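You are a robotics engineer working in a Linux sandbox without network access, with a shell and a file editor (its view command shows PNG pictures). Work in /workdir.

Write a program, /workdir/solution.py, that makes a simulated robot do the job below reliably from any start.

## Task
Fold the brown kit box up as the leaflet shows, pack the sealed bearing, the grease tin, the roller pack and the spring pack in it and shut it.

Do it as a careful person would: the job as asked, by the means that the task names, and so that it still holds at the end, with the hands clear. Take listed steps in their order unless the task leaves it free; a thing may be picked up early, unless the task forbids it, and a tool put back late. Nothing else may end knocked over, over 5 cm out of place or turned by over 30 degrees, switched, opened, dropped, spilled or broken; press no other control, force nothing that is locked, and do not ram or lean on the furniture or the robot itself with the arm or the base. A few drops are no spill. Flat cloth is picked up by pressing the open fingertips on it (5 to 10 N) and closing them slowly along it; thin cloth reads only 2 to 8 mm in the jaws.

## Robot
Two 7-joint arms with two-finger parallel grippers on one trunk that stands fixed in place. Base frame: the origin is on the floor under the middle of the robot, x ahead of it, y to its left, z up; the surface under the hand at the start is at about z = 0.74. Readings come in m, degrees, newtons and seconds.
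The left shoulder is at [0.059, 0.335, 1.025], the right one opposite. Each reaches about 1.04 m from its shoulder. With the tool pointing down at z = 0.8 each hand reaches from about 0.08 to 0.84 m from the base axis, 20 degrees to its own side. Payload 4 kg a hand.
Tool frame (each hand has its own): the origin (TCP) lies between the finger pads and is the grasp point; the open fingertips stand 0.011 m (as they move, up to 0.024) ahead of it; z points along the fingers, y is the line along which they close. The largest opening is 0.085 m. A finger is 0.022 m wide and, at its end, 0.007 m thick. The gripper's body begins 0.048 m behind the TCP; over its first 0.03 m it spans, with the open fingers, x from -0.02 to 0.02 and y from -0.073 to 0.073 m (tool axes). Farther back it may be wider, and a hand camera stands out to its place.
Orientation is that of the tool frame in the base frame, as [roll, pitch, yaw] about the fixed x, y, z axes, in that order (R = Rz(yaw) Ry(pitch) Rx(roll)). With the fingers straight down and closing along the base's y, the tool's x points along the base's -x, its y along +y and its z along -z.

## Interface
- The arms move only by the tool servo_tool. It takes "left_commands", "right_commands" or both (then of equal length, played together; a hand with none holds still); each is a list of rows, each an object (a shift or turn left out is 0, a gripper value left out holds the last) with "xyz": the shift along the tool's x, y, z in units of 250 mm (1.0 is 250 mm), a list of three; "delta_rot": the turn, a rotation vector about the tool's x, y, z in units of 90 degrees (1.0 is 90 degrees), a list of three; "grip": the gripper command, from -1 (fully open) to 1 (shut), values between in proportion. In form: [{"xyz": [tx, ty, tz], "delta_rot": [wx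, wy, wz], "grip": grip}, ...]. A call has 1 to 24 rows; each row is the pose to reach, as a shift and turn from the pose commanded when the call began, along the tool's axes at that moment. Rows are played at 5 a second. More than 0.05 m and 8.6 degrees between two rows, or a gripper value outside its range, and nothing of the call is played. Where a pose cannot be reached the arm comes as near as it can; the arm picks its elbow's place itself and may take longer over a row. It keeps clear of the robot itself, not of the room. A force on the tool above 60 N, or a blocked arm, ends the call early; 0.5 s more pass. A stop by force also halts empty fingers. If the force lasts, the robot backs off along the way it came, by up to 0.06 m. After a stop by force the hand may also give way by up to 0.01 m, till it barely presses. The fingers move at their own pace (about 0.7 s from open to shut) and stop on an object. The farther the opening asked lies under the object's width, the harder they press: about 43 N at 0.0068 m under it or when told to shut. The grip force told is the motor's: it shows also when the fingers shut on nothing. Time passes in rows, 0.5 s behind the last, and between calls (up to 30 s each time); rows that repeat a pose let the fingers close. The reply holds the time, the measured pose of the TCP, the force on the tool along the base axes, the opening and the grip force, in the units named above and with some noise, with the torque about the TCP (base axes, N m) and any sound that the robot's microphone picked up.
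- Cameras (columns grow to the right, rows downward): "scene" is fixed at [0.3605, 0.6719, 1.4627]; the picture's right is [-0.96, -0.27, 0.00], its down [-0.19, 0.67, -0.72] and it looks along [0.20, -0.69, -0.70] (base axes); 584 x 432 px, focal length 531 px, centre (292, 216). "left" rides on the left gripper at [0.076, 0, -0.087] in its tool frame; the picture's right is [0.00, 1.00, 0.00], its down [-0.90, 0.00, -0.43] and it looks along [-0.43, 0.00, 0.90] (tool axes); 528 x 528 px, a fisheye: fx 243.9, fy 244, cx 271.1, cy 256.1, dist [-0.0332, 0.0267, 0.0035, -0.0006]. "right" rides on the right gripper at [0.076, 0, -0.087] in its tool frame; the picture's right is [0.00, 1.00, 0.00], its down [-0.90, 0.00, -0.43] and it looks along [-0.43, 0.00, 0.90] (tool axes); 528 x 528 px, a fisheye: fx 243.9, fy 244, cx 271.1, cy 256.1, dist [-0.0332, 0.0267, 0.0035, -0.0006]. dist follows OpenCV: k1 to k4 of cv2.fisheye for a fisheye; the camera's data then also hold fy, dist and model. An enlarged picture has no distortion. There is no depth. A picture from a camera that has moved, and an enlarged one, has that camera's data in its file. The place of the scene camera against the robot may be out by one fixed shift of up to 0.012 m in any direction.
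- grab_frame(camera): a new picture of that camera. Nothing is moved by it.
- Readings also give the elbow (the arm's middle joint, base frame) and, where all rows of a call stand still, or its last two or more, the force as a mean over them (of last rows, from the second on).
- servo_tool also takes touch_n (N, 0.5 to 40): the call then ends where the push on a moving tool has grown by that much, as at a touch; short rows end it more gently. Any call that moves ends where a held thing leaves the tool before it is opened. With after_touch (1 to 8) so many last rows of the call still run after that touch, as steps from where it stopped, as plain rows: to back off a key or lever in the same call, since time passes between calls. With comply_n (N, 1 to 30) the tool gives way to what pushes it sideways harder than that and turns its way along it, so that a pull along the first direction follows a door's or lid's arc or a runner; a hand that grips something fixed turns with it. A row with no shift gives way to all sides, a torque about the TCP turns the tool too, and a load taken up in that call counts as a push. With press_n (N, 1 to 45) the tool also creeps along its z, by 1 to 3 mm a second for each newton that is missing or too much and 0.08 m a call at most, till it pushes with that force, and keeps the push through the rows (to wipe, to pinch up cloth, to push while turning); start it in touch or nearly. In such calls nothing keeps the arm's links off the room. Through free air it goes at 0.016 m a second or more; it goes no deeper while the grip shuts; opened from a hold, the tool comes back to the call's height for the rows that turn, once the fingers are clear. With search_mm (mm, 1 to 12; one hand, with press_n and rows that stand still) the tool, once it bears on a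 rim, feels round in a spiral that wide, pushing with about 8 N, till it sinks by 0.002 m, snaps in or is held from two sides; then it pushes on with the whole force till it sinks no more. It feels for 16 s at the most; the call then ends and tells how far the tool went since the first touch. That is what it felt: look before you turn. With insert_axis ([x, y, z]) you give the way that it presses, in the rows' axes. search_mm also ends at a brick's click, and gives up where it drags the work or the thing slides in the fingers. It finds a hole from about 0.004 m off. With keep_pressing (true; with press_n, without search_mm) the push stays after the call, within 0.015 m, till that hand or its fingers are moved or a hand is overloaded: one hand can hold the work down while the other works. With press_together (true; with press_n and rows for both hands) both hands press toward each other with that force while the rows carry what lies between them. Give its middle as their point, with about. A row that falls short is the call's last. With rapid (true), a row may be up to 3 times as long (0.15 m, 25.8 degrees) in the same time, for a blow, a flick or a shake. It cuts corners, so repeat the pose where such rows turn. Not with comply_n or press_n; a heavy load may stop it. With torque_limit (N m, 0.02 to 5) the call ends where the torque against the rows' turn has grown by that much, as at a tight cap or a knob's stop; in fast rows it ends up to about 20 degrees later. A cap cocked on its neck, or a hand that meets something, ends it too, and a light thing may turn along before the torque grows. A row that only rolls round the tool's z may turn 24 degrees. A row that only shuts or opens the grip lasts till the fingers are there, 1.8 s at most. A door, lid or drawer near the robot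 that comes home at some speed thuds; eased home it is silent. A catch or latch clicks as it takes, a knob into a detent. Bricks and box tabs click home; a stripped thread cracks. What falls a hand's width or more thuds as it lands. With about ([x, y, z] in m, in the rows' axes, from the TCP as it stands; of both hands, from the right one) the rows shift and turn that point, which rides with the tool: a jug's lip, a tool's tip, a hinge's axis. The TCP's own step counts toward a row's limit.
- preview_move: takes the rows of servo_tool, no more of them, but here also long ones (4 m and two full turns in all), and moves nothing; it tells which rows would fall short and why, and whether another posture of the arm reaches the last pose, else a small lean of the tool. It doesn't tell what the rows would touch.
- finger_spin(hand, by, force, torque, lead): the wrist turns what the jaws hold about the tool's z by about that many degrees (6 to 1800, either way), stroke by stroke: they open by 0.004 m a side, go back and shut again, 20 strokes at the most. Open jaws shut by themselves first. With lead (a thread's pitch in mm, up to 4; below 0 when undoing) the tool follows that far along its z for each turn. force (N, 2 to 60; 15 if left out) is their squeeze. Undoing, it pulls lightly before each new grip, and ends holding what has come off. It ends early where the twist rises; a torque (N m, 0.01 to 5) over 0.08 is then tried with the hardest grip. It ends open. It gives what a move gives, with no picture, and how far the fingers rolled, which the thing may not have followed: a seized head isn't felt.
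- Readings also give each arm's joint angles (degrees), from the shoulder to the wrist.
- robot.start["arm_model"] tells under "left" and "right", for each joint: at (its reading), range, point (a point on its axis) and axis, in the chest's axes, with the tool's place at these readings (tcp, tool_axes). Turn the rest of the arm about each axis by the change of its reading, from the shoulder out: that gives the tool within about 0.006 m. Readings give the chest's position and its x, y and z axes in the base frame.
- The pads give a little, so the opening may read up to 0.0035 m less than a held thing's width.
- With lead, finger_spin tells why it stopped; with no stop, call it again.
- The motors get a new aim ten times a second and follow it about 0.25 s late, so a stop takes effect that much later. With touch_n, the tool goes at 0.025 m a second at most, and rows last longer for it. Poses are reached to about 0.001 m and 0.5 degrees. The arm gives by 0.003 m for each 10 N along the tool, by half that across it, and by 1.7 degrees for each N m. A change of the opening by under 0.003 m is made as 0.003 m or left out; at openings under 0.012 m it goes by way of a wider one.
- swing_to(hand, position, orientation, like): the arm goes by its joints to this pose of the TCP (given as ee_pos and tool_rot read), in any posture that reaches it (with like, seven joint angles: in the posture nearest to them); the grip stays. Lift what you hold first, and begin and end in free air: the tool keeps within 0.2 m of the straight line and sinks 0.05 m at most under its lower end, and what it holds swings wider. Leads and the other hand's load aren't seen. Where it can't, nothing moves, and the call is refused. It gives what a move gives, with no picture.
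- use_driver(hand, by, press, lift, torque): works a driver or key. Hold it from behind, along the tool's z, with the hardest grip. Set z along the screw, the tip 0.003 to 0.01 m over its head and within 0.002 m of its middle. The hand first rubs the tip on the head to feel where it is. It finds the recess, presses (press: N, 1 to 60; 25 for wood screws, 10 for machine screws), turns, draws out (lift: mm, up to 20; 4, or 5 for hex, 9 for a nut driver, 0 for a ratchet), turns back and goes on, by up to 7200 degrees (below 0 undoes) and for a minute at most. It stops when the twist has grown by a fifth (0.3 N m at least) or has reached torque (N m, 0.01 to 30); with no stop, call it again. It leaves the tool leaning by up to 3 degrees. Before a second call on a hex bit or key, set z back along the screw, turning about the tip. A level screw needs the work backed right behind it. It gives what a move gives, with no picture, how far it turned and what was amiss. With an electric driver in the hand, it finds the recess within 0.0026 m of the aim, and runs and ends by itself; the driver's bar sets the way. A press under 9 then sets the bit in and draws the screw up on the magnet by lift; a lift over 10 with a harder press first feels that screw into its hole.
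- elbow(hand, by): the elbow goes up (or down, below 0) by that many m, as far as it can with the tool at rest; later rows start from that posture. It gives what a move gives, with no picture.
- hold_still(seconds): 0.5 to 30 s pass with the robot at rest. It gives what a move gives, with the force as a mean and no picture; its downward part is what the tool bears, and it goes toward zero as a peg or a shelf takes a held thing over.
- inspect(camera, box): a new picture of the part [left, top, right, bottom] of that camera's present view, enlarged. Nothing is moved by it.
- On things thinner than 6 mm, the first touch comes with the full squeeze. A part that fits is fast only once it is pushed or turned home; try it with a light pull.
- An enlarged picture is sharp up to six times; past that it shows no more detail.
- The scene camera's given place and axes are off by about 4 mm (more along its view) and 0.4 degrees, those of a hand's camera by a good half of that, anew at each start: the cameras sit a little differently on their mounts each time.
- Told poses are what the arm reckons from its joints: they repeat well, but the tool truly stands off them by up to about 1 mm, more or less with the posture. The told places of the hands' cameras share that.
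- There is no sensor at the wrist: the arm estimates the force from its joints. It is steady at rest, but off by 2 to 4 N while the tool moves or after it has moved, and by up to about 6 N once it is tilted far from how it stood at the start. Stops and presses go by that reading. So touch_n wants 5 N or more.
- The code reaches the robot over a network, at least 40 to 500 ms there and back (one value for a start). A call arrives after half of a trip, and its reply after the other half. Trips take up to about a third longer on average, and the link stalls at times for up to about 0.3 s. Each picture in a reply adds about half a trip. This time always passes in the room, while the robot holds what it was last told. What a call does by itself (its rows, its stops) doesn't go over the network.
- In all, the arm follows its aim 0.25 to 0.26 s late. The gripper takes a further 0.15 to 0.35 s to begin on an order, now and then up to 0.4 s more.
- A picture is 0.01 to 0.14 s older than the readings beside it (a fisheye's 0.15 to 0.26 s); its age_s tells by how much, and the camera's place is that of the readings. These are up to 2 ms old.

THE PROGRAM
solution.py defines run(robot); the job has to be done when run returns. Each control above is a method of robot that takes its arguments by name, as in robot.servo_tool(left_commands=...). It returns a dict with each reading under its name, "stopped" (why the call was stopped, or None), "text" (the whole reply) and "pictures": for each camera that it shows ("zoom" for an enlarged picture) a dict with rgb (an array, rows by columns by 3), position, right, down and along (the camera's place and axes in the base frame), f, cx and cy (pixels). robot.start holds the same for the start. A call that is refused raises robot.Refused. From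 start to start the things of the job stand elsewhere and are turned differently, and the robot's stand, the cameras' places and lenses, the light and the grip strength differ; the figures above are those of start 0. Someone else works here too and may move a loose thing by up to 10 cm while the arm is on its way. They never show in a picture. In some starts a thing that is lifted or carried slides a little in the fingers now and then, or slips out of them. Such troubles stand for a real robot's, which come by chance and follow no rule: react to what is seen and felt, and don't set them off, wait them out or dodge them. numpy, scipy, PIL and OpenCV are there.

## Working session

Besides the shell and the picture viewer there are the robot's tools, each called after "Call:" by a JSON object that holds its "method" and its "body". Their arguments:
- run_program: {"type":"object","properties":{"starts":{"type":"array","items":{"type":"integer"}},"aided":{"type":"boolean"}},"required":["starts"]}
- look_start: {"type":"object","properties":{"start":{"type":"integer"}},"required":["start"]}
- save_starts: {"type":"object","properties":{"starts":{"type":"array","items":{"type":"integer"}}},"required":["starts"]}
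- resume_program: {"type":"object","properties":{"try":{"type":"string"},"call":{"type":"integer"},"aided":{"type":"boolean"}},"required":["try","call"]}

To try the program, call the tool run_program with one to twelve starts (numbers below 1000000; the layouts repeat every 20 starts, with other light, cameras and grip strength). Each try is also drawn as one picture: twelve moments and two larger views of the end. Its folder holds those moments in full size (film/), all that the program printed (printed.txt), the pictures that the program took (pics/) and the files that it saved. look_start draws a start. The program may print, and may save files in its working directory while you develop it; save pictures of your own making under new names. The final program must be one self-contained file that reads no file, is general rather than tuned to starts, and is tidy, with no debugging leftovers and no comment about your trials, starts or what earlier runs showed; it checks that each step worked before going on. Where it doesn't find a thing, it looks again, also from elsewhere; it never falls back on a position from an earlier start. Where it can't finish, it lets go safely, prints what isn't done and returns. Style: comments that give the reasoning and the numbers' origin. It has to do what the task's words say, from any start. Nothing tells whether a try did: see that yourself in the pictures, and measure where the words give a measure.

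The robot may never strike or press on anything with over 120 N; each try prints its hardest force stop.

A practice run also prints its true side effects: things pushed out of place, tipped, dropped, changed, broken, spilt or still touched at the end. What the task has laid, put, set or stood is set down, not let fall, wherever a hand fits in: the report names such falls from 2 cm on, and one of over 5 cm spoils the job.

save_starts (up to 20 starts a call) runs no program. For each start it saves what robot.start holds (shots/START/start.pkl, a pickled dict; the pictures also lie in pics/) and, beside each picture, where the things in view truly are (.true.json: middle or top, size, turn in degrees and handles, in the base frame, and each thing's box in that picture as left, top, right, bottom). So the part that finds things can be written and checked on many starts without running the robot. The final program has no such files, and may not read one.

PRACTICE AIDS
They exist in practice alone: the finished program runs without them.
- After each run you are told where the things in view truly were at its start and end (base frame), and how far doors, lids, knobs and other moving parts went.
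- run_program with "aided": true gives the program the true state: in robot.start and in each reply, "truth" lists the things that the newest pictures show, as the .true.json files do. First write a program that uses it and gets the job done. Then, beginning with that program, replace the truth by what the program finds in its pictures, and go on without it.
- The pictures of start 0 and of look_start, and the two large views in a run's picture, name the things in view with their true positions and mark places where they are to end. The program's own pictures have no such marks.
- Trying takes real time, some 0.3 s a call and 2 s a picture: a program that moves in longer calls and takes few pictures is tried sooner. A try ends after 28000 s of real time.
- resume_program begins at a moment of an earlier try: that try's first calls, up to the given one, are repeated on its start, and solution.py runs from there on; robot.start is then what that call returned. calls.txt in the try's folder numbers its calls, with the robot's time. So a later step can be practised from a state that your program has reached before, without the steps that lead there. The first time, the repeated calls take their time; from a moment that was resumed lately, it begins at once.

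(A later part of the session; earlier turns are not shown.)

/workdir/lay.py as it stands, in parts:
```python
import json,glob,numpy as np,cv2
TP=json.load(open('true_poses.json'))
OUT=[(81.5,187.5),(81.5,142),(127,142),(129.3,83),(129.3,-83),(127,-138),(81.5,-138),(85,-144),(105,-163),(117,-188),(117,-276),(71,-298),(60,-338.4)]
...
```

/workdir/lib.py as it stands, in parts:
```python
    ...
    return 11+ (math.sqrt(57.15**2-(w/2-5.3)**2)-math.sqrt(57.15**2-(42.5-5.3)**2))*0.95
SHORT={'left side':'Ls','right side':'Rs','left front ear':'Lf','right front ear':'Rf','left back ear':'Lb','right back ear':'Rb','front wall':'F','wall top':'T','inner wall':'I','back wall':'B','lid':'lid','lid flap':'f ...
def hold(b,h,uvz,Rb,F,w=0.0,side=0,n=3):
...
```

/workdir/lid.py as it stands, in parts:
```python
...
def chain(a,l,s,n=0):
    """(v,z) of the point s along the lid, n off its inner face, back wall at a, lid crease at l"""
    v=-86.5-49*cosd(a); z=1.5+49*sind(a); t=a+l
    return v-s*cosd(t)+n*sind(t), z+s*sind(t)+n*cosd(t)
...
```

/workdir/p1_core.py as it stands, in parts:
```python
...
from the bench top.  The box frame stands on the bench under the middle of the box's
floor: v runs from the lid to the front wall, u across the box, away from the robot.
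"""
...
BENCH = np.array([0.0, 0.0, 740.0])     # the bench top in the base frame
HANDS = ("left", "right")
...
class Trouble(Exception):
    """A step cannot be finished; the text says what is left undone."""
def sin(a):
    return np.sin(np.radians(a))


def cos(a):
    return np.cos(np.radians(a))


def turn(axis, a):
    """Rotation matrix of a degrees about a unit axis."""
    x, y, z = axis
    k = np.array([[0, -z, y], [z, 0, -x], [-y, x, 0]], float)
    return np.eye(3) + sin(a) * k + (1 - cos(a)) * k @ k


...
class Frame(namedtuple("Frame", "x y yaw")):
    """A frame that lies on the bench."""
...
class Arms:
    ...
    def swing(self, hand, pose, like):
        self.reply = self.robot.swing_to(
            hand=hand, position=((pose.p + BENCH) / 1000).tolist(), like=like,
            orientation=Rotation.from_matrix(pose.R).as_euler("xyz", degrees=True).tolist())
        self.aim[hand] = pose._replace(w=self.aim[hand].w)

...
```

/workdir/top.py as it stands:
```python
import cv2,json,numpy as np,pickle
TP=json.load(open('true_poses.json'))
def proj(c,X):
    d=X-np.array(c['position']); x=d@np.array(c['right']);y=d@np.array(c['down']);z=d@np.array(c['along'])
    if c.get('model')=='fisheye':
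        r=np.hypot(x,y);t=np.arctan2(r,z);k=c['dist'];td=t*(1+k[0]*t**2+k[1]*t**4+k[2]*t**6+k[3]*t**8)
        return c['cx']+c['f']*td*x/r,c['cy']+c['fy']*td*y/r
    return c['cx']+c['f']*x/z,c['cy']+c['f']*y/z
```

```bash
cd /workdir && cat > col.py <<'EOF'
import pickle,json,numpy as np,cv2,glob
from top import proj,TP
def ab(rgb):
    l=np.log(rgb.astype('f4')+4); return np.stack([l[...,0]-l[...,1],l[...,2]-l[...,1],l[...,1]],-1)
for i in range(20):
    S=pickle.load(open(f'shots/{i}/start.pkl','rb')); x,y,a=TP[i]; c,s=np.cos(np.radians(a)),np.sin(np.radians(a))
    for n in ('left','right'):
        P=S['pictures'][n]; F=ab(cv2.blur(P['rgb'],(3,3)))
        T={t['name']:t for t in json.load(open(f'shots/{i}/pics/000_{n}.true.json'))['things']}
        def at(X):
            u,v=proj(P,np.array(X,float)); u=np.clip(np.round(u).astype(int),0,527); v=np.clip(np.round(v).astype(int),0,527); return F[v,u]
        U,V=np.meshgrid(np.linspace(-.07,.07,9),np.linspace(-.2,.07,9)); card=np.median(at(np.stack([x+U*c-V*s,y+U*s+V*c,U*0+.743],-1).reshape(-1,3)),0)
        g=F[(F[...,0]<card[0]-.33)&(F[...,2]>4.1)&(F[...,1]<0.1)]; tab=np.median(g,0)
        o=f'{i:2d}{n[0]} tab {tab.round(2)} card {(card-tab).round(2)} fin {(np.median(F[470:500,240:300].reshape(-1,3),0)-tab).round(2)}'
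        if 'grease tin' in T and n=='left': t=T['grease tin']['centre']; o+=f' tin {(np.median(at([[t[0]+.018*np.cos(k),t[1]+.018*np.sin(k),.76] for k in range(12)]),0)-tab).round(2)}'
        if 'sealed bearing' in T and n=='left': t=T['sealed bearing']['centre']; o+=f' bea {(np.median(at([[t[0]+.018*np.cos(k),t[1]+.018*np.sin(k),.758] for k in range(12)]),0)-tab).round(2)}'
        for k in('roller pack','spring pack'):
            if k in T and n=='right':
                l,t,r,b=T[k]['box']; f=F[t:b,l:r].reshape(-1,3); d=f[:,1]-f[:,0]; o+=f' {k[:3]} {(np.median(f[np.argsort(d if k[0]=="s" else -d)[:len(d)//8]],0)-tab).round(2)}'
        if i%2==0 or i==13: print(o)
EOF
python3 col.py | tr -s ' '
```

```text
 0l tab [-0.47 -0.57 4.67] card [0.62 0.31 0.67] fin [ 0.47 0.56 -0.72] tin [ 0.61 -0.76 0.73] bea [ 0.48 0.57 -0.58]
 0r tab [-0.16 0.06 4.57] card [ 0.34 -0.36 0.56] fin [ 0.19 -0.12 -1.04] rol [-0.08 0.23 -0.05] spr [ 0.74 -0.81 -0.12]
 2l tab [-0.42 -0.47 4.55] card [0.51 0.26 0.67] fin [ 0.36 0.51 -0.62] tin [ 0.55 -0.78 0.72] bea [ 0.34 0.56 -0.64]
 2r tab [-0.18 0.03 4.8 ] card [ 0.34 -0.32 0.51] fin [ 0.2 -0.09 -0.88] rol [-0.1 0.25 -0.31] spr [ 0.59 -0.55 0.02]
 4l tab [-0.62 -0.61 4.56] card [0.78 0.34 0.61] fin [ 0.62 0.59 -0.63] tin [ 0.77 -0.52 0.82] bea [ 0.61 0.61 -0.09]
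 4r tab [-0.19 0.06 4.62] card [ 0.34 -0.33 0.43] fin [ 0.19 -0.06 -0.71] rol [-0.03 0.18 0.15] spr [ 0.71 -0.74 -0.14]
 6l tab [-0.34 -0.45 4.34] card [0.49 0.22 0.59] fin [ 0.31 0.48 -0.79] tin [ 0.49 -0.82 0.76] bea [ 0.33 0.49 -0.24]
 6r tab [-0.23 -0.03 4.79] card [ 0.33 -0.17 0.37] fin [ 0.16 0.1 -1.03] rol [-0.07 0.41 -0.37] spr [ 0.28 -0.05 0.44]
 8l tab [-0.56 -0.65 4.62] card [0.71 0.37 0.74] fin [ 0.62 0.59 -0.48] tin [ 0.6 -0.02 0.88] bea [0.63 0.63 0.08]
 8r tab [nan nan nan] card [nan nan nan] fin [nan nan nan] rol [nan nan nan] spr [nan nan nan]
10l tab [-0.32 -0.33 4.52] card [0.42 0.15 0.61] fin [ 0.25 0.42 -0.61] tin [ 0.44 -0.94 0.79] bea [ 0.25 0.43 -0.25]
10r tab [-0.22 0.06 4.58] card [ 0.34 -0.28 0.57] fin [ 0.18 -0. -0.69] rol [-0.14 0.33 -0.23] spr [ 0.73 -0.73 0.13]
12l tab [-0.59 -0.61 4.33] card [0.75 0.34 0.78] fin [ 0.61 0.59 -0.48] tin [ 0.76 -0.69 0.92] bea [ 0.61 0.61 -0.5 ]
12r tab [-0.19 0.02 4.69] card [ 0.34 -0.28 0.48] fin [ 0.19 -0.04 -0.95] rol [-0.15 0.38 -0.44] spr [ 0.74 -0.76 -0.1 ]
13l tab [-0.41 -0.69 4.54] card [0.62 0.37 0.72] fin [ 0.5 0.59 -0.65] tin [ 0.58 -0.29 0.83] bea [ 0.52 0.61 -0.45]
13r tab [-0.18 0.09 4.7 ] card [ 0.34 -0.37 0.6 ] fin [ 0.2 -0.14 -0.73] rol [-0.06 0.21 -0.13] spr [ 0.24 -0.25 0.47]
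14l tab [-0.44 -0.61 4.72] card [0.6 0.33 0.59] fin [ 0.47 0.57 -0.75] tin [0.46 0.02 0.74] bea [0.44 0.58 0.22]
14r tab [-0.16 0.08 4.98] card [ 0.34 -0.35 0.24] fin [ 0.2 -0.11 -1.13] rol [-0.04 0.21 -0.39] spr [ 0.35 -0.38 0.24]
16l tab [-0.31 -0.65 4.51] card [0.56 0.33 0.71] fin [ 0.44 0.56 -0.37] tin [ 0.49 -0.58 0.86] bea [ 0.46 0.57 -0.7 ]
16r tab [-0.16 0.09 4.74] card [ 0.34 -0.38 0.52] fin [ 0.21 -0.14 -0.74] rol [-0. 0.11 0.18] spr [ 0.59 -0.6 0.1 ]
18l tab [-0.36 -0.6 4.35] card [0.55 0.32 0.73] fin [ 0.41 0.56 -0.59] tin [ 0.59 -0.86 0.83] bea [ 0.41 0.58 -0.66]
18r tab [-0.16 0.04 4.9 ] card [ 0.34 -0.31 0.22] fin [ 0.19 -0.06 -1.26] rol [-0.12 0.31 -0.53] spr [ 0.72 -0.73 -0.37]
numpy/_core/fromnumeric.py:3860: RuntimeWarning: Mean of empty slice.
  return _methods._mean(a, axis=axis, dtype=dtype,
numpy/_core/_methods.py:136: RuntimeWarning: invalid value encountered in divide
  ret = um.true_divide(
```

```bash
cd /workdir && cat > col.py <<'EOF'
import pickle,json,numpy as np,cv2,glob
def ab(rgb):
    l=np.log(rgb.astype('f4')+4); return np.stack([l[...,0]-l[...,1],l[...,2]-l[...,1],l[...,1]],-1)
ims=[];hs=[]
for i,n in ((8,'right'),(8,'left'),(14,'left'),(6,'right'),(13,'right'),(1,'left')):
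    S=pickle.load(open(f'shots/{i}/start.pkl','rb')); P=S['pictures'][n]; F=ab(cv2.blur(P['rgb'],(3,3)))
    ims.append(cv2.resize(P['rgb'][:400,:,::-1],(330,250),interpolation=cv2.INTER_AREA))
    m=F[...,2]>3.9
    H=np.histogram2d(F[m][:,1],F[m][:,0],bins=(250,330),range=((-1.5,.7),(-.7,.8)))[0]
    h=cv2.applyColorMap(np.uint8(np.clip(np.log1p(H)*40,0,255)),cv2.COLORMAP_INFERNO); cv2.drawMarker(h,(154,170),(255,255,255),0,300); hs.append(h)
cv2.imwrite('pics/a.png',np.vstack([np.hstack(ims),np.hstack(hs)]))
EOF
python3 col.py
```

```text
(no output)
```

View /workdir/pics/a.png

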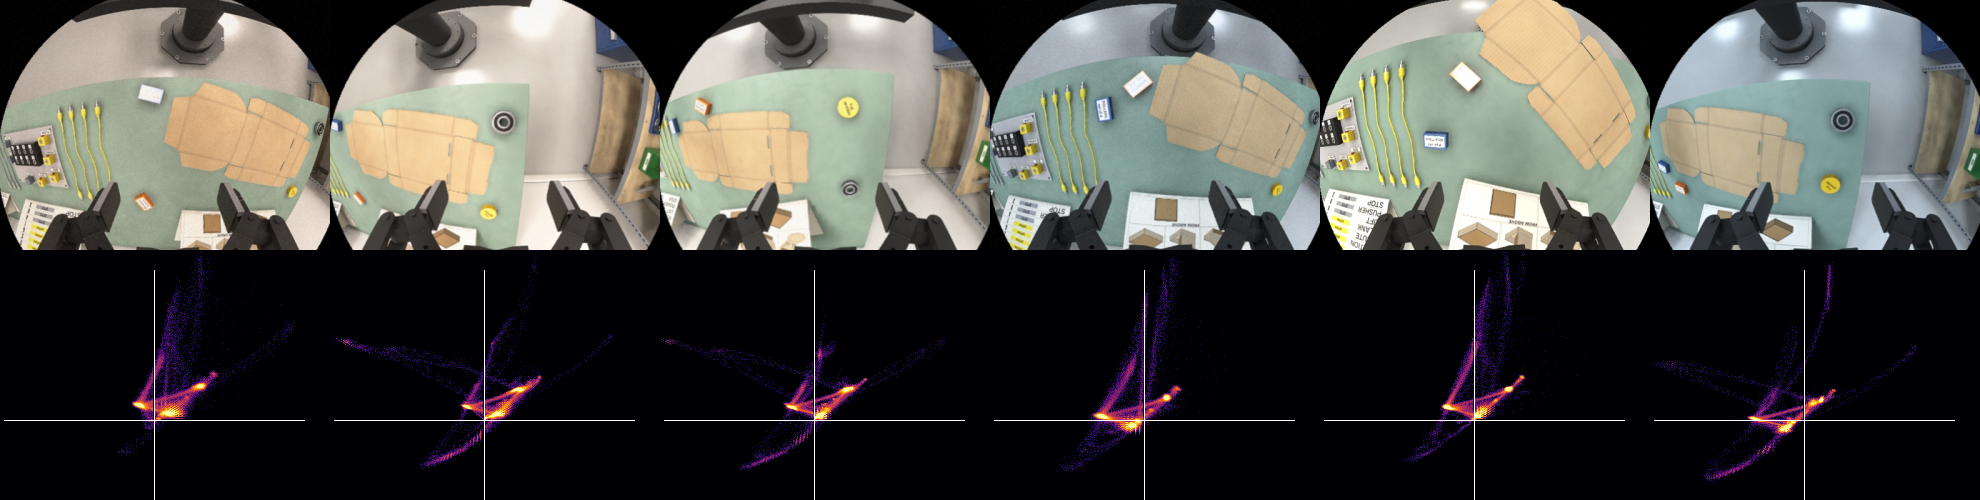

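```bash
cd /workdir && cat > p2_see.py <<'EOF'


# ------------------------------------------------------------------ pictures

class Picture:
    """A hand camera's picture: its geometry, and which pixels show bench and which card."""

    def __init__(self, data, mount):
        self.data = data
        self.mount = mount              # the camera's error on its mount: shift, turn
        rgb = cv2.GaussianBlur(data["rgb"].astype(np.float32), (0, 0), 0.7) + 4
        # Ratios of the colours do not change with shade.  A warm or cool cast shifts red
        # and blue against each other, so their sum still picks out the green bench, and
        # the bench's own tint then serves as the white balance.
        red, blue = np.log(rgb[..., 0] / rgb[..., 1]), np.log(rgb[..., 2] / rgb[..., 1])
        green = (abs(red + blue + 0.23) < 0.1) & (abs(red - blue) < 0.35) & (rgb[..., 1] > 50)
        if green.sum() < 500:
            raise Trouble("the bench is not in sight")
        self.red, self.blue = red - np.median(red[green]), blue - np.median(blue[green])
        self.light = rgb[..., 1] / np.median(rgb[..., 1][green])
        # Against the bench, grey lies at (0.15, 0.08) and the card at (0.28, -0.16) or beyond.
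        self.bench = (self.red < 0.075) & (abs(self.blue) < 0.13) & (self.red > -0.12) & (self.light > 0.3)
        self.card = ((self.red > 0.16) & (self.red < 0.6) & (self.light > 0.25)
                     & (self.blue < 0.12 - 0.75 * self.red) & (self.blue > -0.2 - self.red))
        self.evidence = self.card.astype(np.float32) - self.bench
        self.warmth = self.red - 0.5 * self.blue

    def place(self, mount=None):
        """The camera's position and its axes (rows: right, down, along)."""
        mount = self.mount if mount is None else mount
        axes = np.array([self.data[k] for k in ("right", "down", "along")])
        return (np.array(self.data["position"]) * 1000 - BENCH + mount[:3] @ axes,
                Rotation.from_rotvec(mount[3:], degrees=True).as_matrix() @ axes)

    def project(self, points, mount=None):
        """Pixels of world points, by OpenCV's fisheye model."""
        position, axes = self.place(mount)
        c, d = (points - position) @ axes.T, self.data
        r = np.hypot(c[..., 0], c[..., 1]) + 1e-9
        t = np.minimum(np.arctan2(r, c[..., 2]), 1.6)
        k = t * (1 + sum(a * t ** (2 * i + 2) for i, a in enumerate(d["dist"]))) / r
        return np.stack([d["cx"] + d["f"] * k * c[..., 0], d["cy"] + d["fy"] * k * c[..., 1]], -1)

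    @staticmethod
    def at(layer, pixels):
        """A layer's values at an array of pixels (rows, columns, 2); 0 outside the picture."""
        return cv2.remap(layer.astype(np.float32, copy=False), pixels.astype(np.float32), None, cv2.INTER_LINEAR)

    def silhouette(self, outlines):
        """The pixels that the given closed outlines (world points) cover."""
        mask = np.zeros(self.card.shape, np.uint8)
        pixels = np.rint(self.project(np.concatenate(outlines)) * 8).astype(np.int32)
        for polygon in np.split(pixels, np.cumsum([len(o) for o in outlines])[:-1]):
            cv2.fillPoly(mask, [polygon], 1, shift=3)
        return mask


# ------------------------------------------------------------------ the box

CARD = 3.0                              # thickness
SIDE = {1: "far", -1: "near"}
END = {1: "front", -1: "back"}
Panel = namedtuple("Panel", "parent hinge outward outline")


def blank_panels():
    """The kit box's cut, as measured on the flat blank in enlarged pictures: for each panel
    its parent, a point of its crease, the way it lies from there, and its corners."""
    def mirrored(half):
        return half + [(-u, v) for u, v in half[::-1]]

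    panels = {
        "floor": (None, (0, 0), (0, 1), mirrored([(81.5, -86.5), (81.5, 86.5)])),
        "front wall": ("floor", (0, 86.5), (0, 1), mirrored([(81.5, 86.5), (81.5, 135.7)])),
        "wall top": ("front wall", (0, 135.7), (0, 1), mirrored([(78, 135.7), (78, 142.5)])),
        "inner wall": ("wall top", (0, 142.5), (0, 1), mirrored(
            [(78, 142.5), (75, 187.5), (62, 187.5), (60, 191), (30, 191), (28, 187.5)])),
        "back wall": ("floor", (0, -86.5), (0, -1), mirrored([(81.5, -135.5), (81.5, -86.5)])),
        "lid": ("back wall", (0, -135.5), (0, -1), mirrored([(77, -298.4), (77, -135.5)])),
        "flap": ("lid", (0, -298.4), (0, -1), mirrored([(60, -338.4), (71, -298.4)])),
    }
    for s, name in SIDE.items():
        def sided(corners):
            return [(s * u, v) for u, v in corners]
        panels[name + " side"] = ("floor", (s * 81.5, 0), (s, 0), sided(
            [(81.5, -83.2), (129.3, -83.2), (129.3, 83.2), (81.5, 83.2)]))
        panels[name + " wing"] = ("lid", (s * 77, 0), (s, 0), sided(
            [(77, -291), (117, -276), (117, -188), (105, -163), (95, -150), (85, -144), (77, -143)]))
        for e, end in ((1, 142), (-1, 138.5)):
            panels[f"{name} {END[e]} ear"] = (name + " side", (0, e * 83.2), (0, e), sided(
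                [(u, e * v) for u, v in ((83.5, 83.2), (127, 83.2), (127, 122), (118, end), (83.5, end))]))
    return {name: Panel(parent, np.array([*hinge, CARD / 2]), np.array([*outward, 0.0]), np.array(corners, float))
            for name, (parent, hinge, outward, corners) in panels.items()}


def rim(corners, spacing):
    """Points along a closed outline, and the outward normal at each."""
    sense = np.sign(cv2.contourArea(corners.astype(np.float32), oriented=True))
    points, normals = [], []
    for a, b in zip(corners, np.roll(corners, -1, 0)):
        length = np.linalg.norm(b - a)
        n = int(np.ceil(length / spacing))
        points += [a + (b - a) * (i + 0.5) / n for i in range(n)]
        normals += [sense * np.array([b[1] - a[1], a[0] - b[0]]) / length] * n
    return np.array(points), np.array(normals)


def with_z(points, z):
    return np.column_stack([points, np.full(len(points), float(z))])


PANELS = blank_panels()
CREASES = [name for name in PANELS if name != "floor"]
RIMS = {name: rim(panel.outline, 5.0) for name, panel in PANELS.items()}


def placements(box):
    """Each panel's rotation and shift from the flat blank into the world.  A box is a
    dict of its x, y and yaw and the angle of every crease."""
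    placed = {"floor": (turn(Z, box["yaw"]), np.array([box["x"], box["y"], 0.0]))}
    for name in CREASES:
        panel = PANELS[name]
        R, t = placed[panel.parent]
        fold = turn((panel.outward[1], -panel.outward[0], 0), box[name])
        placed[name] = R @ fold, R @ (panel.hinge - fold @ panel.hinge) + t
    return placed


def faces(box, heights=(0, CARD)):
    """World outlines of the panels' faces."""
    return [with_z(RIMS[name][0], z) @ R.T + t for name, (R, t) in placements(box).items() for z in heights]


def overlap(box, pictures):
    """Card pixels that the box would cover, less the bench pixels."""
    outlines = faces(box, (CARD / 2,))
    return sum(float(np.vdot(p.silhouette(outlines), p.evidence)) for p in pictures)


Edges = namedtuple("Edges", "picture panel point pixel normal")


def find_edges(box, picture, reach):
    """Follows the box's expected silhouette and finds, within reach pixels across it,
    where card turns into bench."""
    mask = picture.silhouette(faces(box))
    names, points, pixels, normals = [], [], [], []
    for name, (R, t) in placements(box).items():
        flat, outward = RIMS[name]
        along = with_z(outward[:, ::-1] * (1, -1), 0)
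        low, high = (with_z(flat, z) for z in (0, CARD))
        a, b, ahead = (picture.project(q @ R.T + t) for q in (low, high, low + along))
        normal = (ahead - a)[:, ::-1] * (1, -1)
        normal /= np.linalg.norm(normal, axis=1, keepdims=True) + 1e-9
        # Outward is where the silhouette ends; of the two faces, the outer one makes the edge.
        either = picture.at(mask, (a + b)[:, None] / 2 + np.array([-3.5, 3.5])[:, None] * normal[:, None])
        normal *= np.sign(either[:, :1] - either[:, 1:])
        upper = (((b - a) * normal).sum(1) > 0)[:, None]
        keep = abs(either[:, 0] - either[:, 1]) > 0.9
        names += [name] * keep.sum()
        points.append(np.where(upper, high, low)[keep])
        pixels.append(np.where(upper, b, a)[keep])
        normals.append(normal[keep])
    names, (points, pixels, normals) = np.array(names), map(np.concatenate, (points, pixels, normals))
    if not len(names):
        return Edges(picture, names, points, pixels, normals)
    steps = np.arange(-reach - 3, reach + 3.1, 0.5)
    line = pixels[:, None] + steps[:, None] * normals[:, None]
    card, bench, warmth = (picture.at(layer, line) for layer in (picture.card, picture.bench, picture.warmth))
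    # An edge has card 3 pixels before it and bench 3 pixels after it; the steepest fall counts.
    fall = (warmth[:, 4:-8] - warmth[:, 8:-4]) * ((card[:, :-12] > 0.5) & (bench[:, 12:] > 0.5))
    best = np.argmax(fall - 0.002 * abs(steps[6:-6]), 1)
    rows = np.arange(len(best))
    around = warmth[rows[:, None], best[:, None] + np.arange(13)]
    share = (around - around[:, -1:]) / np.maximum(around[:, :1] - around[:, -1:], 0.05)
    offset = steps[best] + 0.5 * (np.clip(share, 0, 1).sum(1) - 0.5)
    ok = fall[rows, best] > 0.1
    return Edges(picture, names[ok], points[ok], (pixels + offset[:, None] * normals)[ok], normals[ok])


def edge_errors(placed, edges, mount=None):
    world = np.zeros_like(edges.point)
    for name in set(edges.panel):
        R, t = placed[name]
        world[edges.panel == name] = edges.point[edges.panel == name] @ R.T + t
    return ((edges.picture.project(world, mount) - edges.pixel) * edges.normal).sum(1)
EOF
cat > t_cal.py <<'EOF'
exec(open('p1_core.py').read()+open('p2_see.py').read())
import pickle,json,sys,time
TP=json.load(open('true_poses.json'))
def flat(x,y,a): return dict({n:0. for n in CREASES},x=x,y=y,yaw=a)
from collections import defaultdict
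RES=defaultdict(list)
for i in (1,3,4,8,13,14,18,19):
    D=[d for d in pickle.load(open(f'views/{i}.pkl','rb')) if d['cam']!='scene']
    M={h:np.zeros(6) for h in HANDS}; P=[Picture(d['pic'],M[d['cam']]) for d in D]
    box=flat(TP[i][0]*1000+2,TP[i][1]*1000-2,TP[i][2]+.5); sw=0; t0=time.time()
    for reach in (6,3,3):
        E=[find_edges(box,p,reach) for p in P]
        def f(z):
            pl=placements(dict(box,x=z[0],y=z[1],yaw=z[2])); m={'left':z[3:9],'right':z[9:15]}
            return np.concatenate([edge_errors(pl,e,m[d['cam']])+z[15] for e,d in zip(E,D)]+[z[3:15]/np.tile([2.5]*3+[.25]*3,2)])
        r=least_squares(f,np.r_[box['x'],box['y'],box['yaw'],M['left'],M['right'],sw],loss='soft_l1',f_scale=.4); z=r.x
        box.update(x=z[0],y=z[1],yaw=z[2]); M['left'][:]=z[3:9]; M['right'][:]=z[9:15]; sw=z[15]
    print(i,'err',np.round([box['x']-TP[i][0]*1000,box['y']-TP[i][1]*1000,box['yaw']-TP[i][2]],2),'rms',np.round(np.median(abs(r.fun)),2),'n',len(r.fun),'sw',round(sw,2),M['left'].round(1),M['right'].round(1),round(time.time()-t0,1))
    pl=placements(box)
    for e in E:
        err=edge_errors(pl,e)+sw; pos,_=e.picture.place()
        for n,p,x in zip(e.panel,e.point,err):
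            w=pl[n][0]@p+pl[n][1]; RES[(n,round(p[0],1),round(p[1],1))].append(-x*np.linalg.norm(w-pos)/244)
    if i==14: pickle.dump((M,box),open('/tmp/m14.pkl','wb'))
im=np.full((1150,620,3),255,np.uint8)
for (n,u,v),x in RES.items():
    k=np.argmin(np.linalg.norm(RIMS[n][0]-(u,v),axis=1)); nn=RIMS[n][1][k]; q=lambda p:(int(310+p[0]*2),int(420-p[1]*2))
    cv2.circle(im,q((u,v)),1,(0,0,0)); cv2.line(im,q((u,v)),q(np.array((u,v))+nn*np.median(x)*5),(0,0,255) if np.median(x)>0 else (255,0,0))
M,box=pickle.load(open('/tmp/m14.pkl','rb')); D=[d for d in pickle.load(open(f'views/14.pkl','rb')) if d['tag'] in('az0','az90')]
U,V=np.meshgrid((np.arange(620)-310)/2,(420-np.arange(1150))/2); W=Frame(box['x'],box['y'],box['yaw']).world(np.stack([U,V,U*0+3],-1))
o=[cv2.remap(d['pic']['rgb'][...,::-1],Picture(d['pic'],M[d['cam']]).project(W).astype('f4'),None,cv2.INTER_CUBIC) for d in D[2:]]
o=np.where((V>-80)[...,None],o[0],o[1]).copy()
for p in PANELS.values():
    for c in p.outline: cv2.circle(o,(int(310+c[0]*2),int(420-c[1]*2)),2,(0,0,255),-1)
cv2.imwrite('pics/a.png',np.hstack([im,o]))
EOF
python3 t_cal.py
```

```text
1 err [-0.44  0.61  0.01] rms 0.2 n 2350 sw 0.42 [-1.8  0.5  0.9  0.  -0.   0.1] [ 1.2  1.6  2.4 -0.2 -0.1  0.1] 1.1
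3 err [-0.35 -0.94  0.18] rms 0.34 n 2285 sw 0.82 [ 3.8 -0.6  1.4  0.3 -0.1  0. ] [-0.9  4.3 -2.  -0.2 -0.3  0.1] 1.7
4 err [-0.51  0.48  0.09] rms 0.2 n 2356 sw 0.45 [ 0.4  1.4 -2.   0.1 -0.2 -0.1] [-0.6  3.8 -1.7 -0.2 -0.  -0.2] 1.8
8 err [-0.67  0.64 -0.06] rms 0.29 n 2267 sw 0.82 [ 2.7  0.2 -0.9  0.5 -0.  -0.1] [ 0.5  2.4 -3.6 -0.1  0.1  0.1] 1.7
13 err [ 0.25  1.33 -0.06] rms 0.26 n 1703 sw 0.68 [ 0.1  1.8  0.9 -0.3 -0.5  0.2] [-1.7  0.9 -4.8  0.1  0.1 -0.1] 1.6
14 err [ 0.37  0.15 -0.12] rms 0.18 n 2355 sw 0.46 [ 3.  -1.9 -1.2  0.4 -0.  -0.2] [ 0.3  0.7 -1.   0.1 -0.2 -0.4] 1.6
18 err [-0.3   0.39 -0.2 ] rms 0.2 n 1851 sw 1.01 [ 0.8  0.3 -0.9  0.1 -0.1  0.1] [ 2.   0.8 -2.8 -0.   0.1 -0.2] 1.7
19 err [1.22 0.33 0.23] rms 0.2 n 2487 sw 0.39 [ 0.7 -0.9 -0.5  0.  -0.2  0.3] [ 1.8  0.4  0.4 -0.3 -0.1  0.3] 1.8
```

View /workdir/pics/a.png

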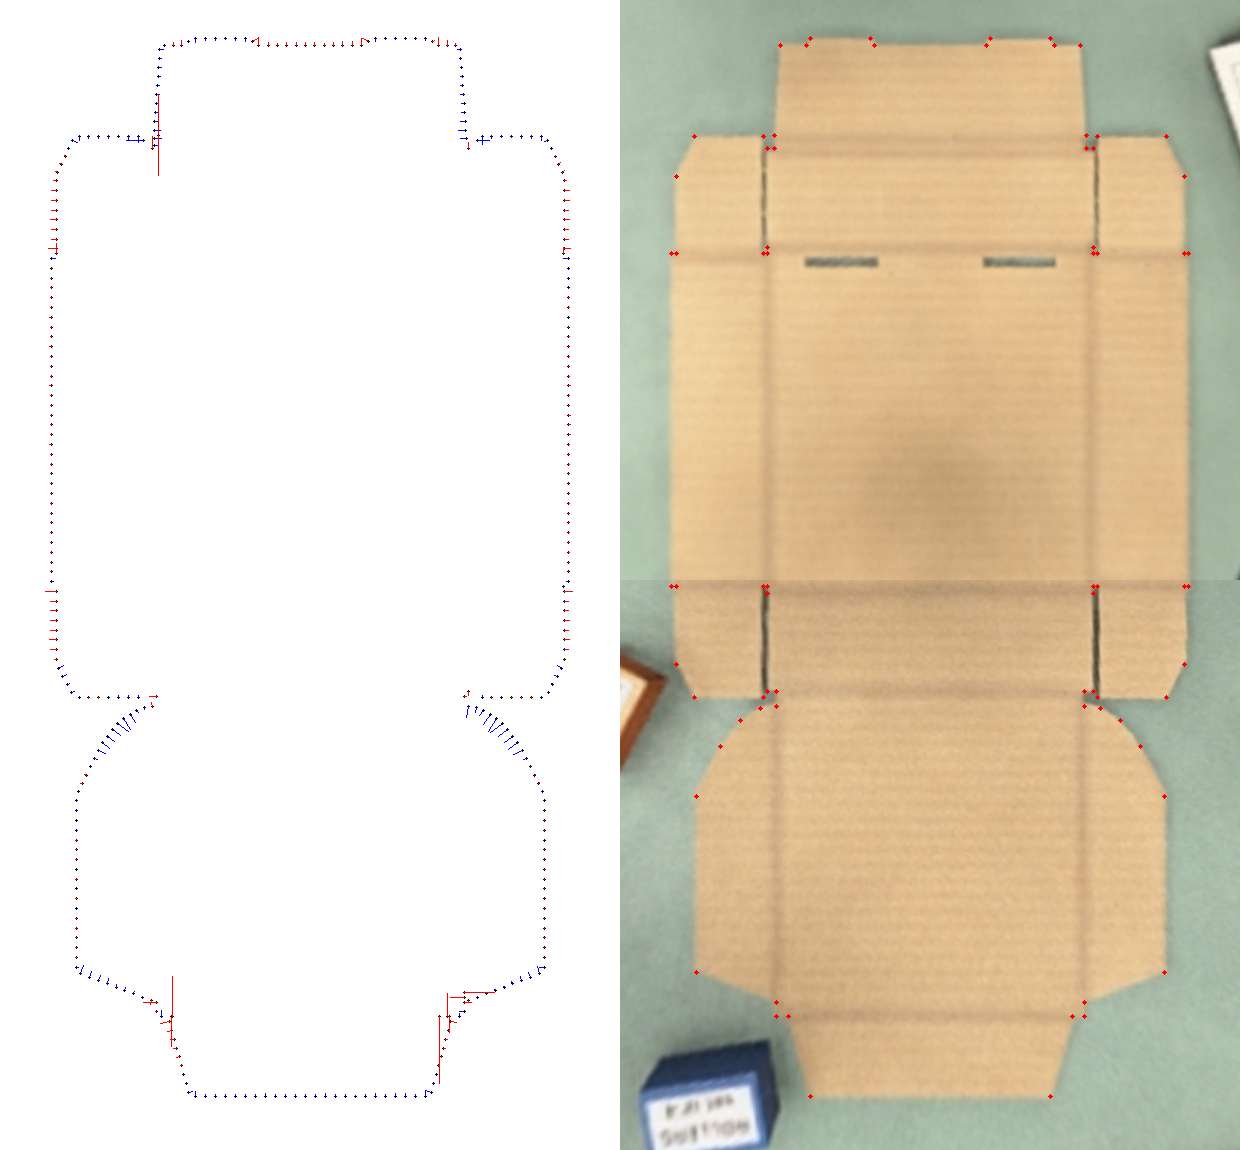

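```bash
cd /workdir; for r in 023 024; do echo == $r; sed -n '/^def run/,$p' runs/${r}_*/solution.py | cut -c1-200; done; grep -h -v '^STOP' runs/023_*/printed.txt | sed -e 's/ t=[0-9.]* left err//; s/rot [0-9.]* //; s/(\[.*, 0) //; s/ L[sfb]=[0-9]*//g; s/ R[fb]=[0-9]*//g' | paste - - | cut -c1-150 | tail -32
```

```text
== 023
def run(robot):
    b=B(robot); b.truth(['left'])
    front_lift(b); front_up(b); hold_sides(b); front_roll(b)
== 024
def run(robot):
    b=B(robot); b.truth(['left'])
    b.move(right=[(b.p['right']-[0,0,0.004],b.R['right'])],settle=2); b.show('right','hold'); b.truth(['right'])
    front_over(b); front_roll(b)
  T  Rs=79	press t=170.7 right err [ 2.7  4.7 13.6] F [-1.4, 2.4, 23.7] w 0.0
pre [-1.3  8.6  0.4] F [-1.7, 14.5, 7.0] w 85.6	edge [  0.0405 188.8749  -0.3765]
top [-0.9  6.2  0.1] F [-0.6, 12.5, 3.9] w 85.6	  T  I=18 Rs=79 T=25
  T  I=6 Rs=79 T=9	scoop [-0.3  0.9 -0.6] F [-1.4, 3.9, -1.1] w 34.1
  T  I=6 Rs=79 T=9	10 [-0.2  1.3 -0.4] F [-1.7, 4.3, -1.3] w 34.1
  T  F=6 I=9 Rs=79 T=14	20 [-0.2  0.2 -0.3] F [-0.7, 3.7, -2.0] w 34.1
  T  F=13 I=11 Rs=79 T=17	35 [-0.5  0.4 -0.5] F [1.2, 2.6, -2.2] w 34.1
  T  F=24 I=12 Rs=79 T=18	50 [-0.3  0.6 -0.6] F [0.3, 0.9, -2.7] w 34.1
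  T  F=38 I=12 Rs=79 T=18	70 [ 0.1 -0.2  0.3] F [1.0, 1.1, -0.6] w 34.1
  T  F=59 I=11 Rs=79 T=17	88 [-0.5  0.4  0. ] F [-0.2, 1.8, -1.1] w 34.1
  T  F=77 I=10 Rs=79 T=16	72,87 [0.1 0.2 0.1] F [2.3, 2.5, -0.6] w 34.1
  T  F=90 I=10 Rs=79 T=15	60,78 [ 0.2 -0.7  1.9] F [2.3, 2.0, 4.0] w 34.1
  T  F=93 I=16 Rs=78 T=24	54,70 [ 0.1 -1.   2.1] F [-1.0, 0.6, 5.6] w 34.1
  T  F=94 I=17 Rs=78 T=38	  T  F=50 I=6 Rs=78 T=16
hold t=209.8 right err [2.  0.6 4.2] F [-0.6, 0.6, 9.2] w 74.4	  T  F=50 I=6 Rs=92 T=16
  T  F=50 I=6 Rs=92 T=16	(63, 106) [ 0.4  0.8 -0.1] F [0.8, 2.8, -0.8] w 74.4
  T  F=90 I=6 Rs=92 T=16	(62, 80) [-0.6  4.8  4.4] F [-2.1, 10.7, 9.8] w 63.6
  T  F=74 I=18 Rs=92 T=27	(56, 68) [-0.8  6.2  3.2] F [-5.8, 13.5, 10.0] w 58.7
  T  F=69 I=47 Rs=92 T=22	(52, 56) [-0.8  2.1 -1.7] F [-0.2, 2.7, -1.8] w 49.3
  T  F=55 I=89 Rs=92 T=13	(52, 45) [-0.3  3.2  2.1] F [-0.2, 7.4, 3.6] w 47.5
  T  F=65 I=99 Rs=92 T=4	(55, 36) [0.9 4.  6.2] F [-0.9, 9.7, 13.6] w 47.5
  T  F=73 I=100 Rs=92 T=4	(61, 28) [1.1 2.3 7.1] F [0.0, 7.6, 16.3] w 47.3
  T  F=73 I=104 Rs=92 T=9	
```

```bash
cd /workdir && for r in 025 026 027 028; do echo == $r; sed -n '/^def run/,$p' runs/${r}_*/solution.py | cut -c1-220 | tail -n +3;  sed -e 's/ t=[0-9.]* left err//; s/rot [0-9.]* //; s/ [LR][fb]=[0-9]*//g' runs/${r}_*/printed.txt | cut -c1-110 | tail -12; done | tail -62
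```

```text
    b.move(left=[span(b,(55,110),(108,110))],settle=3); b.truth(['left'])
  T  ([0.489, 0.032], 10.2, 0) F=89 I=93 Ls=92 Rs=92 T=77
(78, 11.5) [ 0.4 -0.7 -0.3] F [2.1, -4.1, -1.6] w 15.2
15.8
  T  ([0.489, 0.034], 10.2, 1) F=89 I=100 Ls=92 Rs=92 T=72
(82, 11) [ 0.2 -1.  -0.8] F [3.4, -4.0, -1.3] w 14.1
36.0
  T  ([0.489, 0.036], 10.2, 0) F=89 I=103 Ls=92 Rs=92 T=71
 [-0.1  1.3  1.4] F [0.1, 1.9, 3.6] w 9.2
  T  ([0.488, 0.038], 9.9, 0) F=90 I=110 Ls=92 Rs=92 T=71
  T  ([0.488, 0.038], 9.9, 0) F=90 I=108 Ls=92 Rs=92 T=70
  T  ([0.488, 0.038], 9.9, 0) F=90 I=108 Ls=92 Rs=92 T=70
  T  ([0.488, 0.038], 9.9, 0) F=90 I=108 Ls=92 Rs=92 T=70
== 026
    b.move(right=[(b.p['right']+[0,0,0.06],b.R['right'])]); b.move(right=[b.tip((0,-140,130),ori(-90),85)]); b.truth(['right','left'])
    R=ori(0)
    b.move(left=[b.tip((0,80,80),R,0)],settle=2); print(b.last['text'],[k for k in b.last])
    for z in (54,50,46,42,38,34):
        b.move(left=[b.tip((0,80,z),R,0)],settle=2,step=0.005); b.show('left',f'{z}'); b.truth(['left'])
        if b.last['left_contact_force'][2]>36: break
    b.move(left=[b.tip((0,80,100),R,0)],settle=2); b.truth(['left'])
    b.move(left=[b.tip((0,0,130),ori(-90),60)],settle=2); b.truth(['left'])
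Traceback (most recent call last):
  File "solution.py", line 223, in run
    b.move(right=[(b.p['right']+[0,0,0.06],b.R['right'])]); b.move(right=[b.tip((0,-140,130),ori(-90),85)]); b
    ~~~~~~^^^^^^^^^^^^^^^^^^^^^^^^^^^^^^^^^^^^^^^^^^^^^^^^
  File "solution.py", line 63, in move
    if 'touch_n' not in kw: raise RuntimeError('stopped')
                            ^^^^^^^^^^^^^^^^^^^^^^^^^^^^^
RuntimeError: stopped
== 027
    b.move(right=[(b.p['right']+[0,0,0.004],b.R['right'],-1)],settle=2); b.move(right=[(b.p['right']+[0,0,0.06],b.R['right'])]); b.move(right=[b.tip((0,-140,130),ori(-90),85)]); b.truth(['right','left'])
    R=ori(0)
    b.move(left=[b.tip((0,80,80),R,0)],settle=2); print(b.last['text'],[k for k in b.last])
    for z in (54,50,46,42,38,34):
        b.move(left=[b.tip((0,80,z),R,0)],settle=2,step=0.005); b.show('left',f'{z}'); b.truth(['left'])
        if b.last['left_contact_force'][2]>36: break
    b.move(left=[b.tip((0,80,100),R,0)],settle=2); b.truth(['left'])
    b.move(left=[b.tip((0,0,130),ori(-90),60)],settle=2); b.truth(['left'])
Traceback (most recent call last):
  File "solution.py", line 232, in run
    b.move(left=[b.tip((0,0,130),ori(-90),60)],settle=2); b.truth(['left'])
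    ~~~~~~^^^^^^^^^^^^^^^^^^^^^^^^^^^^^^^^^^^^^^^^^^^^^^
  File "solution.py", line 48, in move
    if G<-0.004 and not (type(s.r).__name__=='Dry'): raise RuntimeError('gap')
                                                     ^^^^^^^^^^^^^^^^^^^^^^^^^
RuntimeError: gap
== 028
    b.move(left=[b.tip((0,120,200),ori(0),60)],right=[b.tip((-60,-200,200),ori(-90),85)],settle=2)
    for box in ([0,40,290,260],[100,60,260,180],[60,130,220,250]):
        robot.inspect(camera='scene',box=box)
    robot.inspect(camera='left',box=[100,0,428,250])
    robot.grab_frame(camera='left');robot.grab_frame(camera='right')
  T  ([0.488, 0.038], 9.9, 0) F=89 I=87 Ls=90 Rs=90 T=93
```

```bash
cd /workdir && f(){ sed -e 's/ t=[0-9.]* left err//; s/rot [0-9.]* //; s/(\[.*, [01]) //; s/ L[sfb]=[0-9]*//g; s/ R[fb]=[0-9]*//g; s/ Rs=9.//' $1; }; f runs/024_*/printed.txt | tail -n +2 | paste - - | cut -c1-120; echo; sed -n '/^def run/,$p' runs/025_*/solution.py | cut -c1-250; f runs/025_*/printed.txt | grep -v '^[0-9.]*$'| head -8 | tail -7 | cut -c1-100; f runs/027_*/printed.txt | grep -E '^(  T|[0-9]+ |   TXT)' | cut -c1-90 | head -20
```

```text
hold t=211.6 right err [0.6 0.3 1. ] F [-0.8, 0.3, 10.5] w 75.2	  T  F=50 I=6 T=16
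130,76 [ 1.  -0.   0.2] F [0.1, 1.6, 0.5] w 0.0	  T  F=60 I=6 T=16
100,84 [0.3 0.4 0. ] F [0.2, 1.9, 0.3] w 0.0	  T  F=77 I=6 T=18
75,84 [0.3 0.1 0.1] F [0.6, 3.1, -0.6] w 0.0	  T  F=90 I=8 T=21
58,72 [0.2 1.7 0.3] F [0.0, 5.1, 2.6] w 0.0	  T  F=91 I=16 T=42
50,56 [0.8 1.3 1.8] F [1.3, 2.8, 5.1] w 0.0	  T  F=90 I=17 T=66
48,44 [ 1.  -0.3  3.2] F [0.5, 0.7, 5.0] w 0.0	  T  F=90 I=35 T=69
50,34 [ 1.3 -1.4  3.2] F [0.5, -1.5, 5.8] w 0.0	  T  F=90 I=53 T=70
55,26 [ 1.7 -2.5  2.8] F [1.8, -2.8, 4.2] w 0.0	  T  F=90 I=57 T=84
  T  F=51 I=27 T=42	  T  F=51 I=27 T=42
(63, 106) [0.4 1.5 0.5] F [1.6, 0.8, -2.6] w 75.9	  T  F=87 I=27 T=41
(62, 80) [0.7 1.9 0.5] F [-1.5, 2.7, -2.5] w 53.2	  T  F=86 I=27 T=41
(56, 68) [0.2 0.9 0.2] F [1.4, 1.3, -2.2] w 47.5	  T  F=88 I=27 T=42
(52, 56) [-0.1  0.5  0.2] F [-0.7, 2.9, 0.1] w 41.1	  T  F=90 I=32 T=56
(52, 45) [0.4 0.8 0.9] F [0.7, 1.1, -0.1] w 38.5	  T  F=90 I=39 T=66
(55, 36) [0.6 1.  2. ] F [0.0, 0.8, 2.5] w 33.7	  T  F=89 I=49 T=73
(61, 28) [0.7 1.4 2.3] F [0.8, 2.2, 2.7] w 26.8	  T  F=89 I=57 T=83
(68, 23) [0.8 1.2 2.5] F [0.1, 1.9, 5.6] w 20.5	  T  F=88 I=66 T=91
(75, 20) [ 1.  -1.2  3.7] F [0.7, -1.5, 5.9] w 18.0	  T  F=89 I=71 T=91
(81, 18) [ 1.6 -2.9  5.9] F [-2.6, -3.0, 9.8] w 17.6	  T  F=89 I=73 T=90
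  T  F=88 I=71 T=88	

def run(robot):
    b=B(robot); b.truth(['left'])
    b.move(left=[span(b,(62,18),(98,18)),span(b,(62,9),(98,9))],settle=2); b.truth(['left'])
    for pi,po in (((66,9),(88,9)),((70,10),(88,9)),((74,11),(88,9)),((78,11.5),(88,10)),((82,11),(86,10.5))):
        b.move(left=[span(b,pi,po)],step=0.008,settle=2); b.show('left',f'{pi}'); print(b.last['left_grip_force']); b.truth(['left'])
    b.move(left=[span(b,(82,7),(86,7))],settle=3); b.show('left'); b.truth(['left'])
    b.move(left=[span(b,(68,11),(98,11))],settle=3); b.truth(['left'])
    b.move(left=[span(b,(55,11),(108,11))],settle=3); b.truth(['left'])
    b.move(left=[span(b,(55,110),(108,110))],settle=3); b.truth(['left'])
  T  F=88 I=69 T=89
(66, 9) [-0.2  0.1 -1.4] F [3.4, -1.7, -0.5] w 23.5
  T  F=89 I=73 T=89
(70, 10) [ 0.  -1.  -0.8] F [2.5, -1.6, 0.0] w 21.6
  T  F=89 I=78 T=86
(74, 11) [-0.5  0.3 -1.3] F [1.8, 0.9, -0.1] w 17.6
  T  F=89 I=93 T=77
  T  F=90 I=108 T=70
  T  F=90 I=108 T=70
54 [0.5 0.2 0.1] F [1.9, 0.4, -0.3] w 0.0
  T  F=90 I=108 T=70
50 [ 0.4 -0.2  2.6] F [0.2, 0.9, 4.7] w 0.0
  T  F=90 I=99 Rs=89 T=80
   TXT ['heard: click, click']
46 [ 0.6 -1.1  6.6] F [-1.3, 1.1, 10.8] w 0.0
  T  F=90 I=99 Rs=89 T=80
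42 [ 0.7 -1.3 10.2] F [-2.5, 1.9, 17.9] w 0.0
  T  F=90 I=96 Rs=89 T=83
38 [ 0.9 -1.4 13.3] F [-4.4, 2.9, 25.0] w 0.0
  T  F=91 I=90 Rs=89 T=90
34 [ 0.9 -1.5 16.9] F [-6.1, 4.1, 31.6] w 0.0
  T  F=91 I=87 T=92
  T  F=89 I=87 T=93
```

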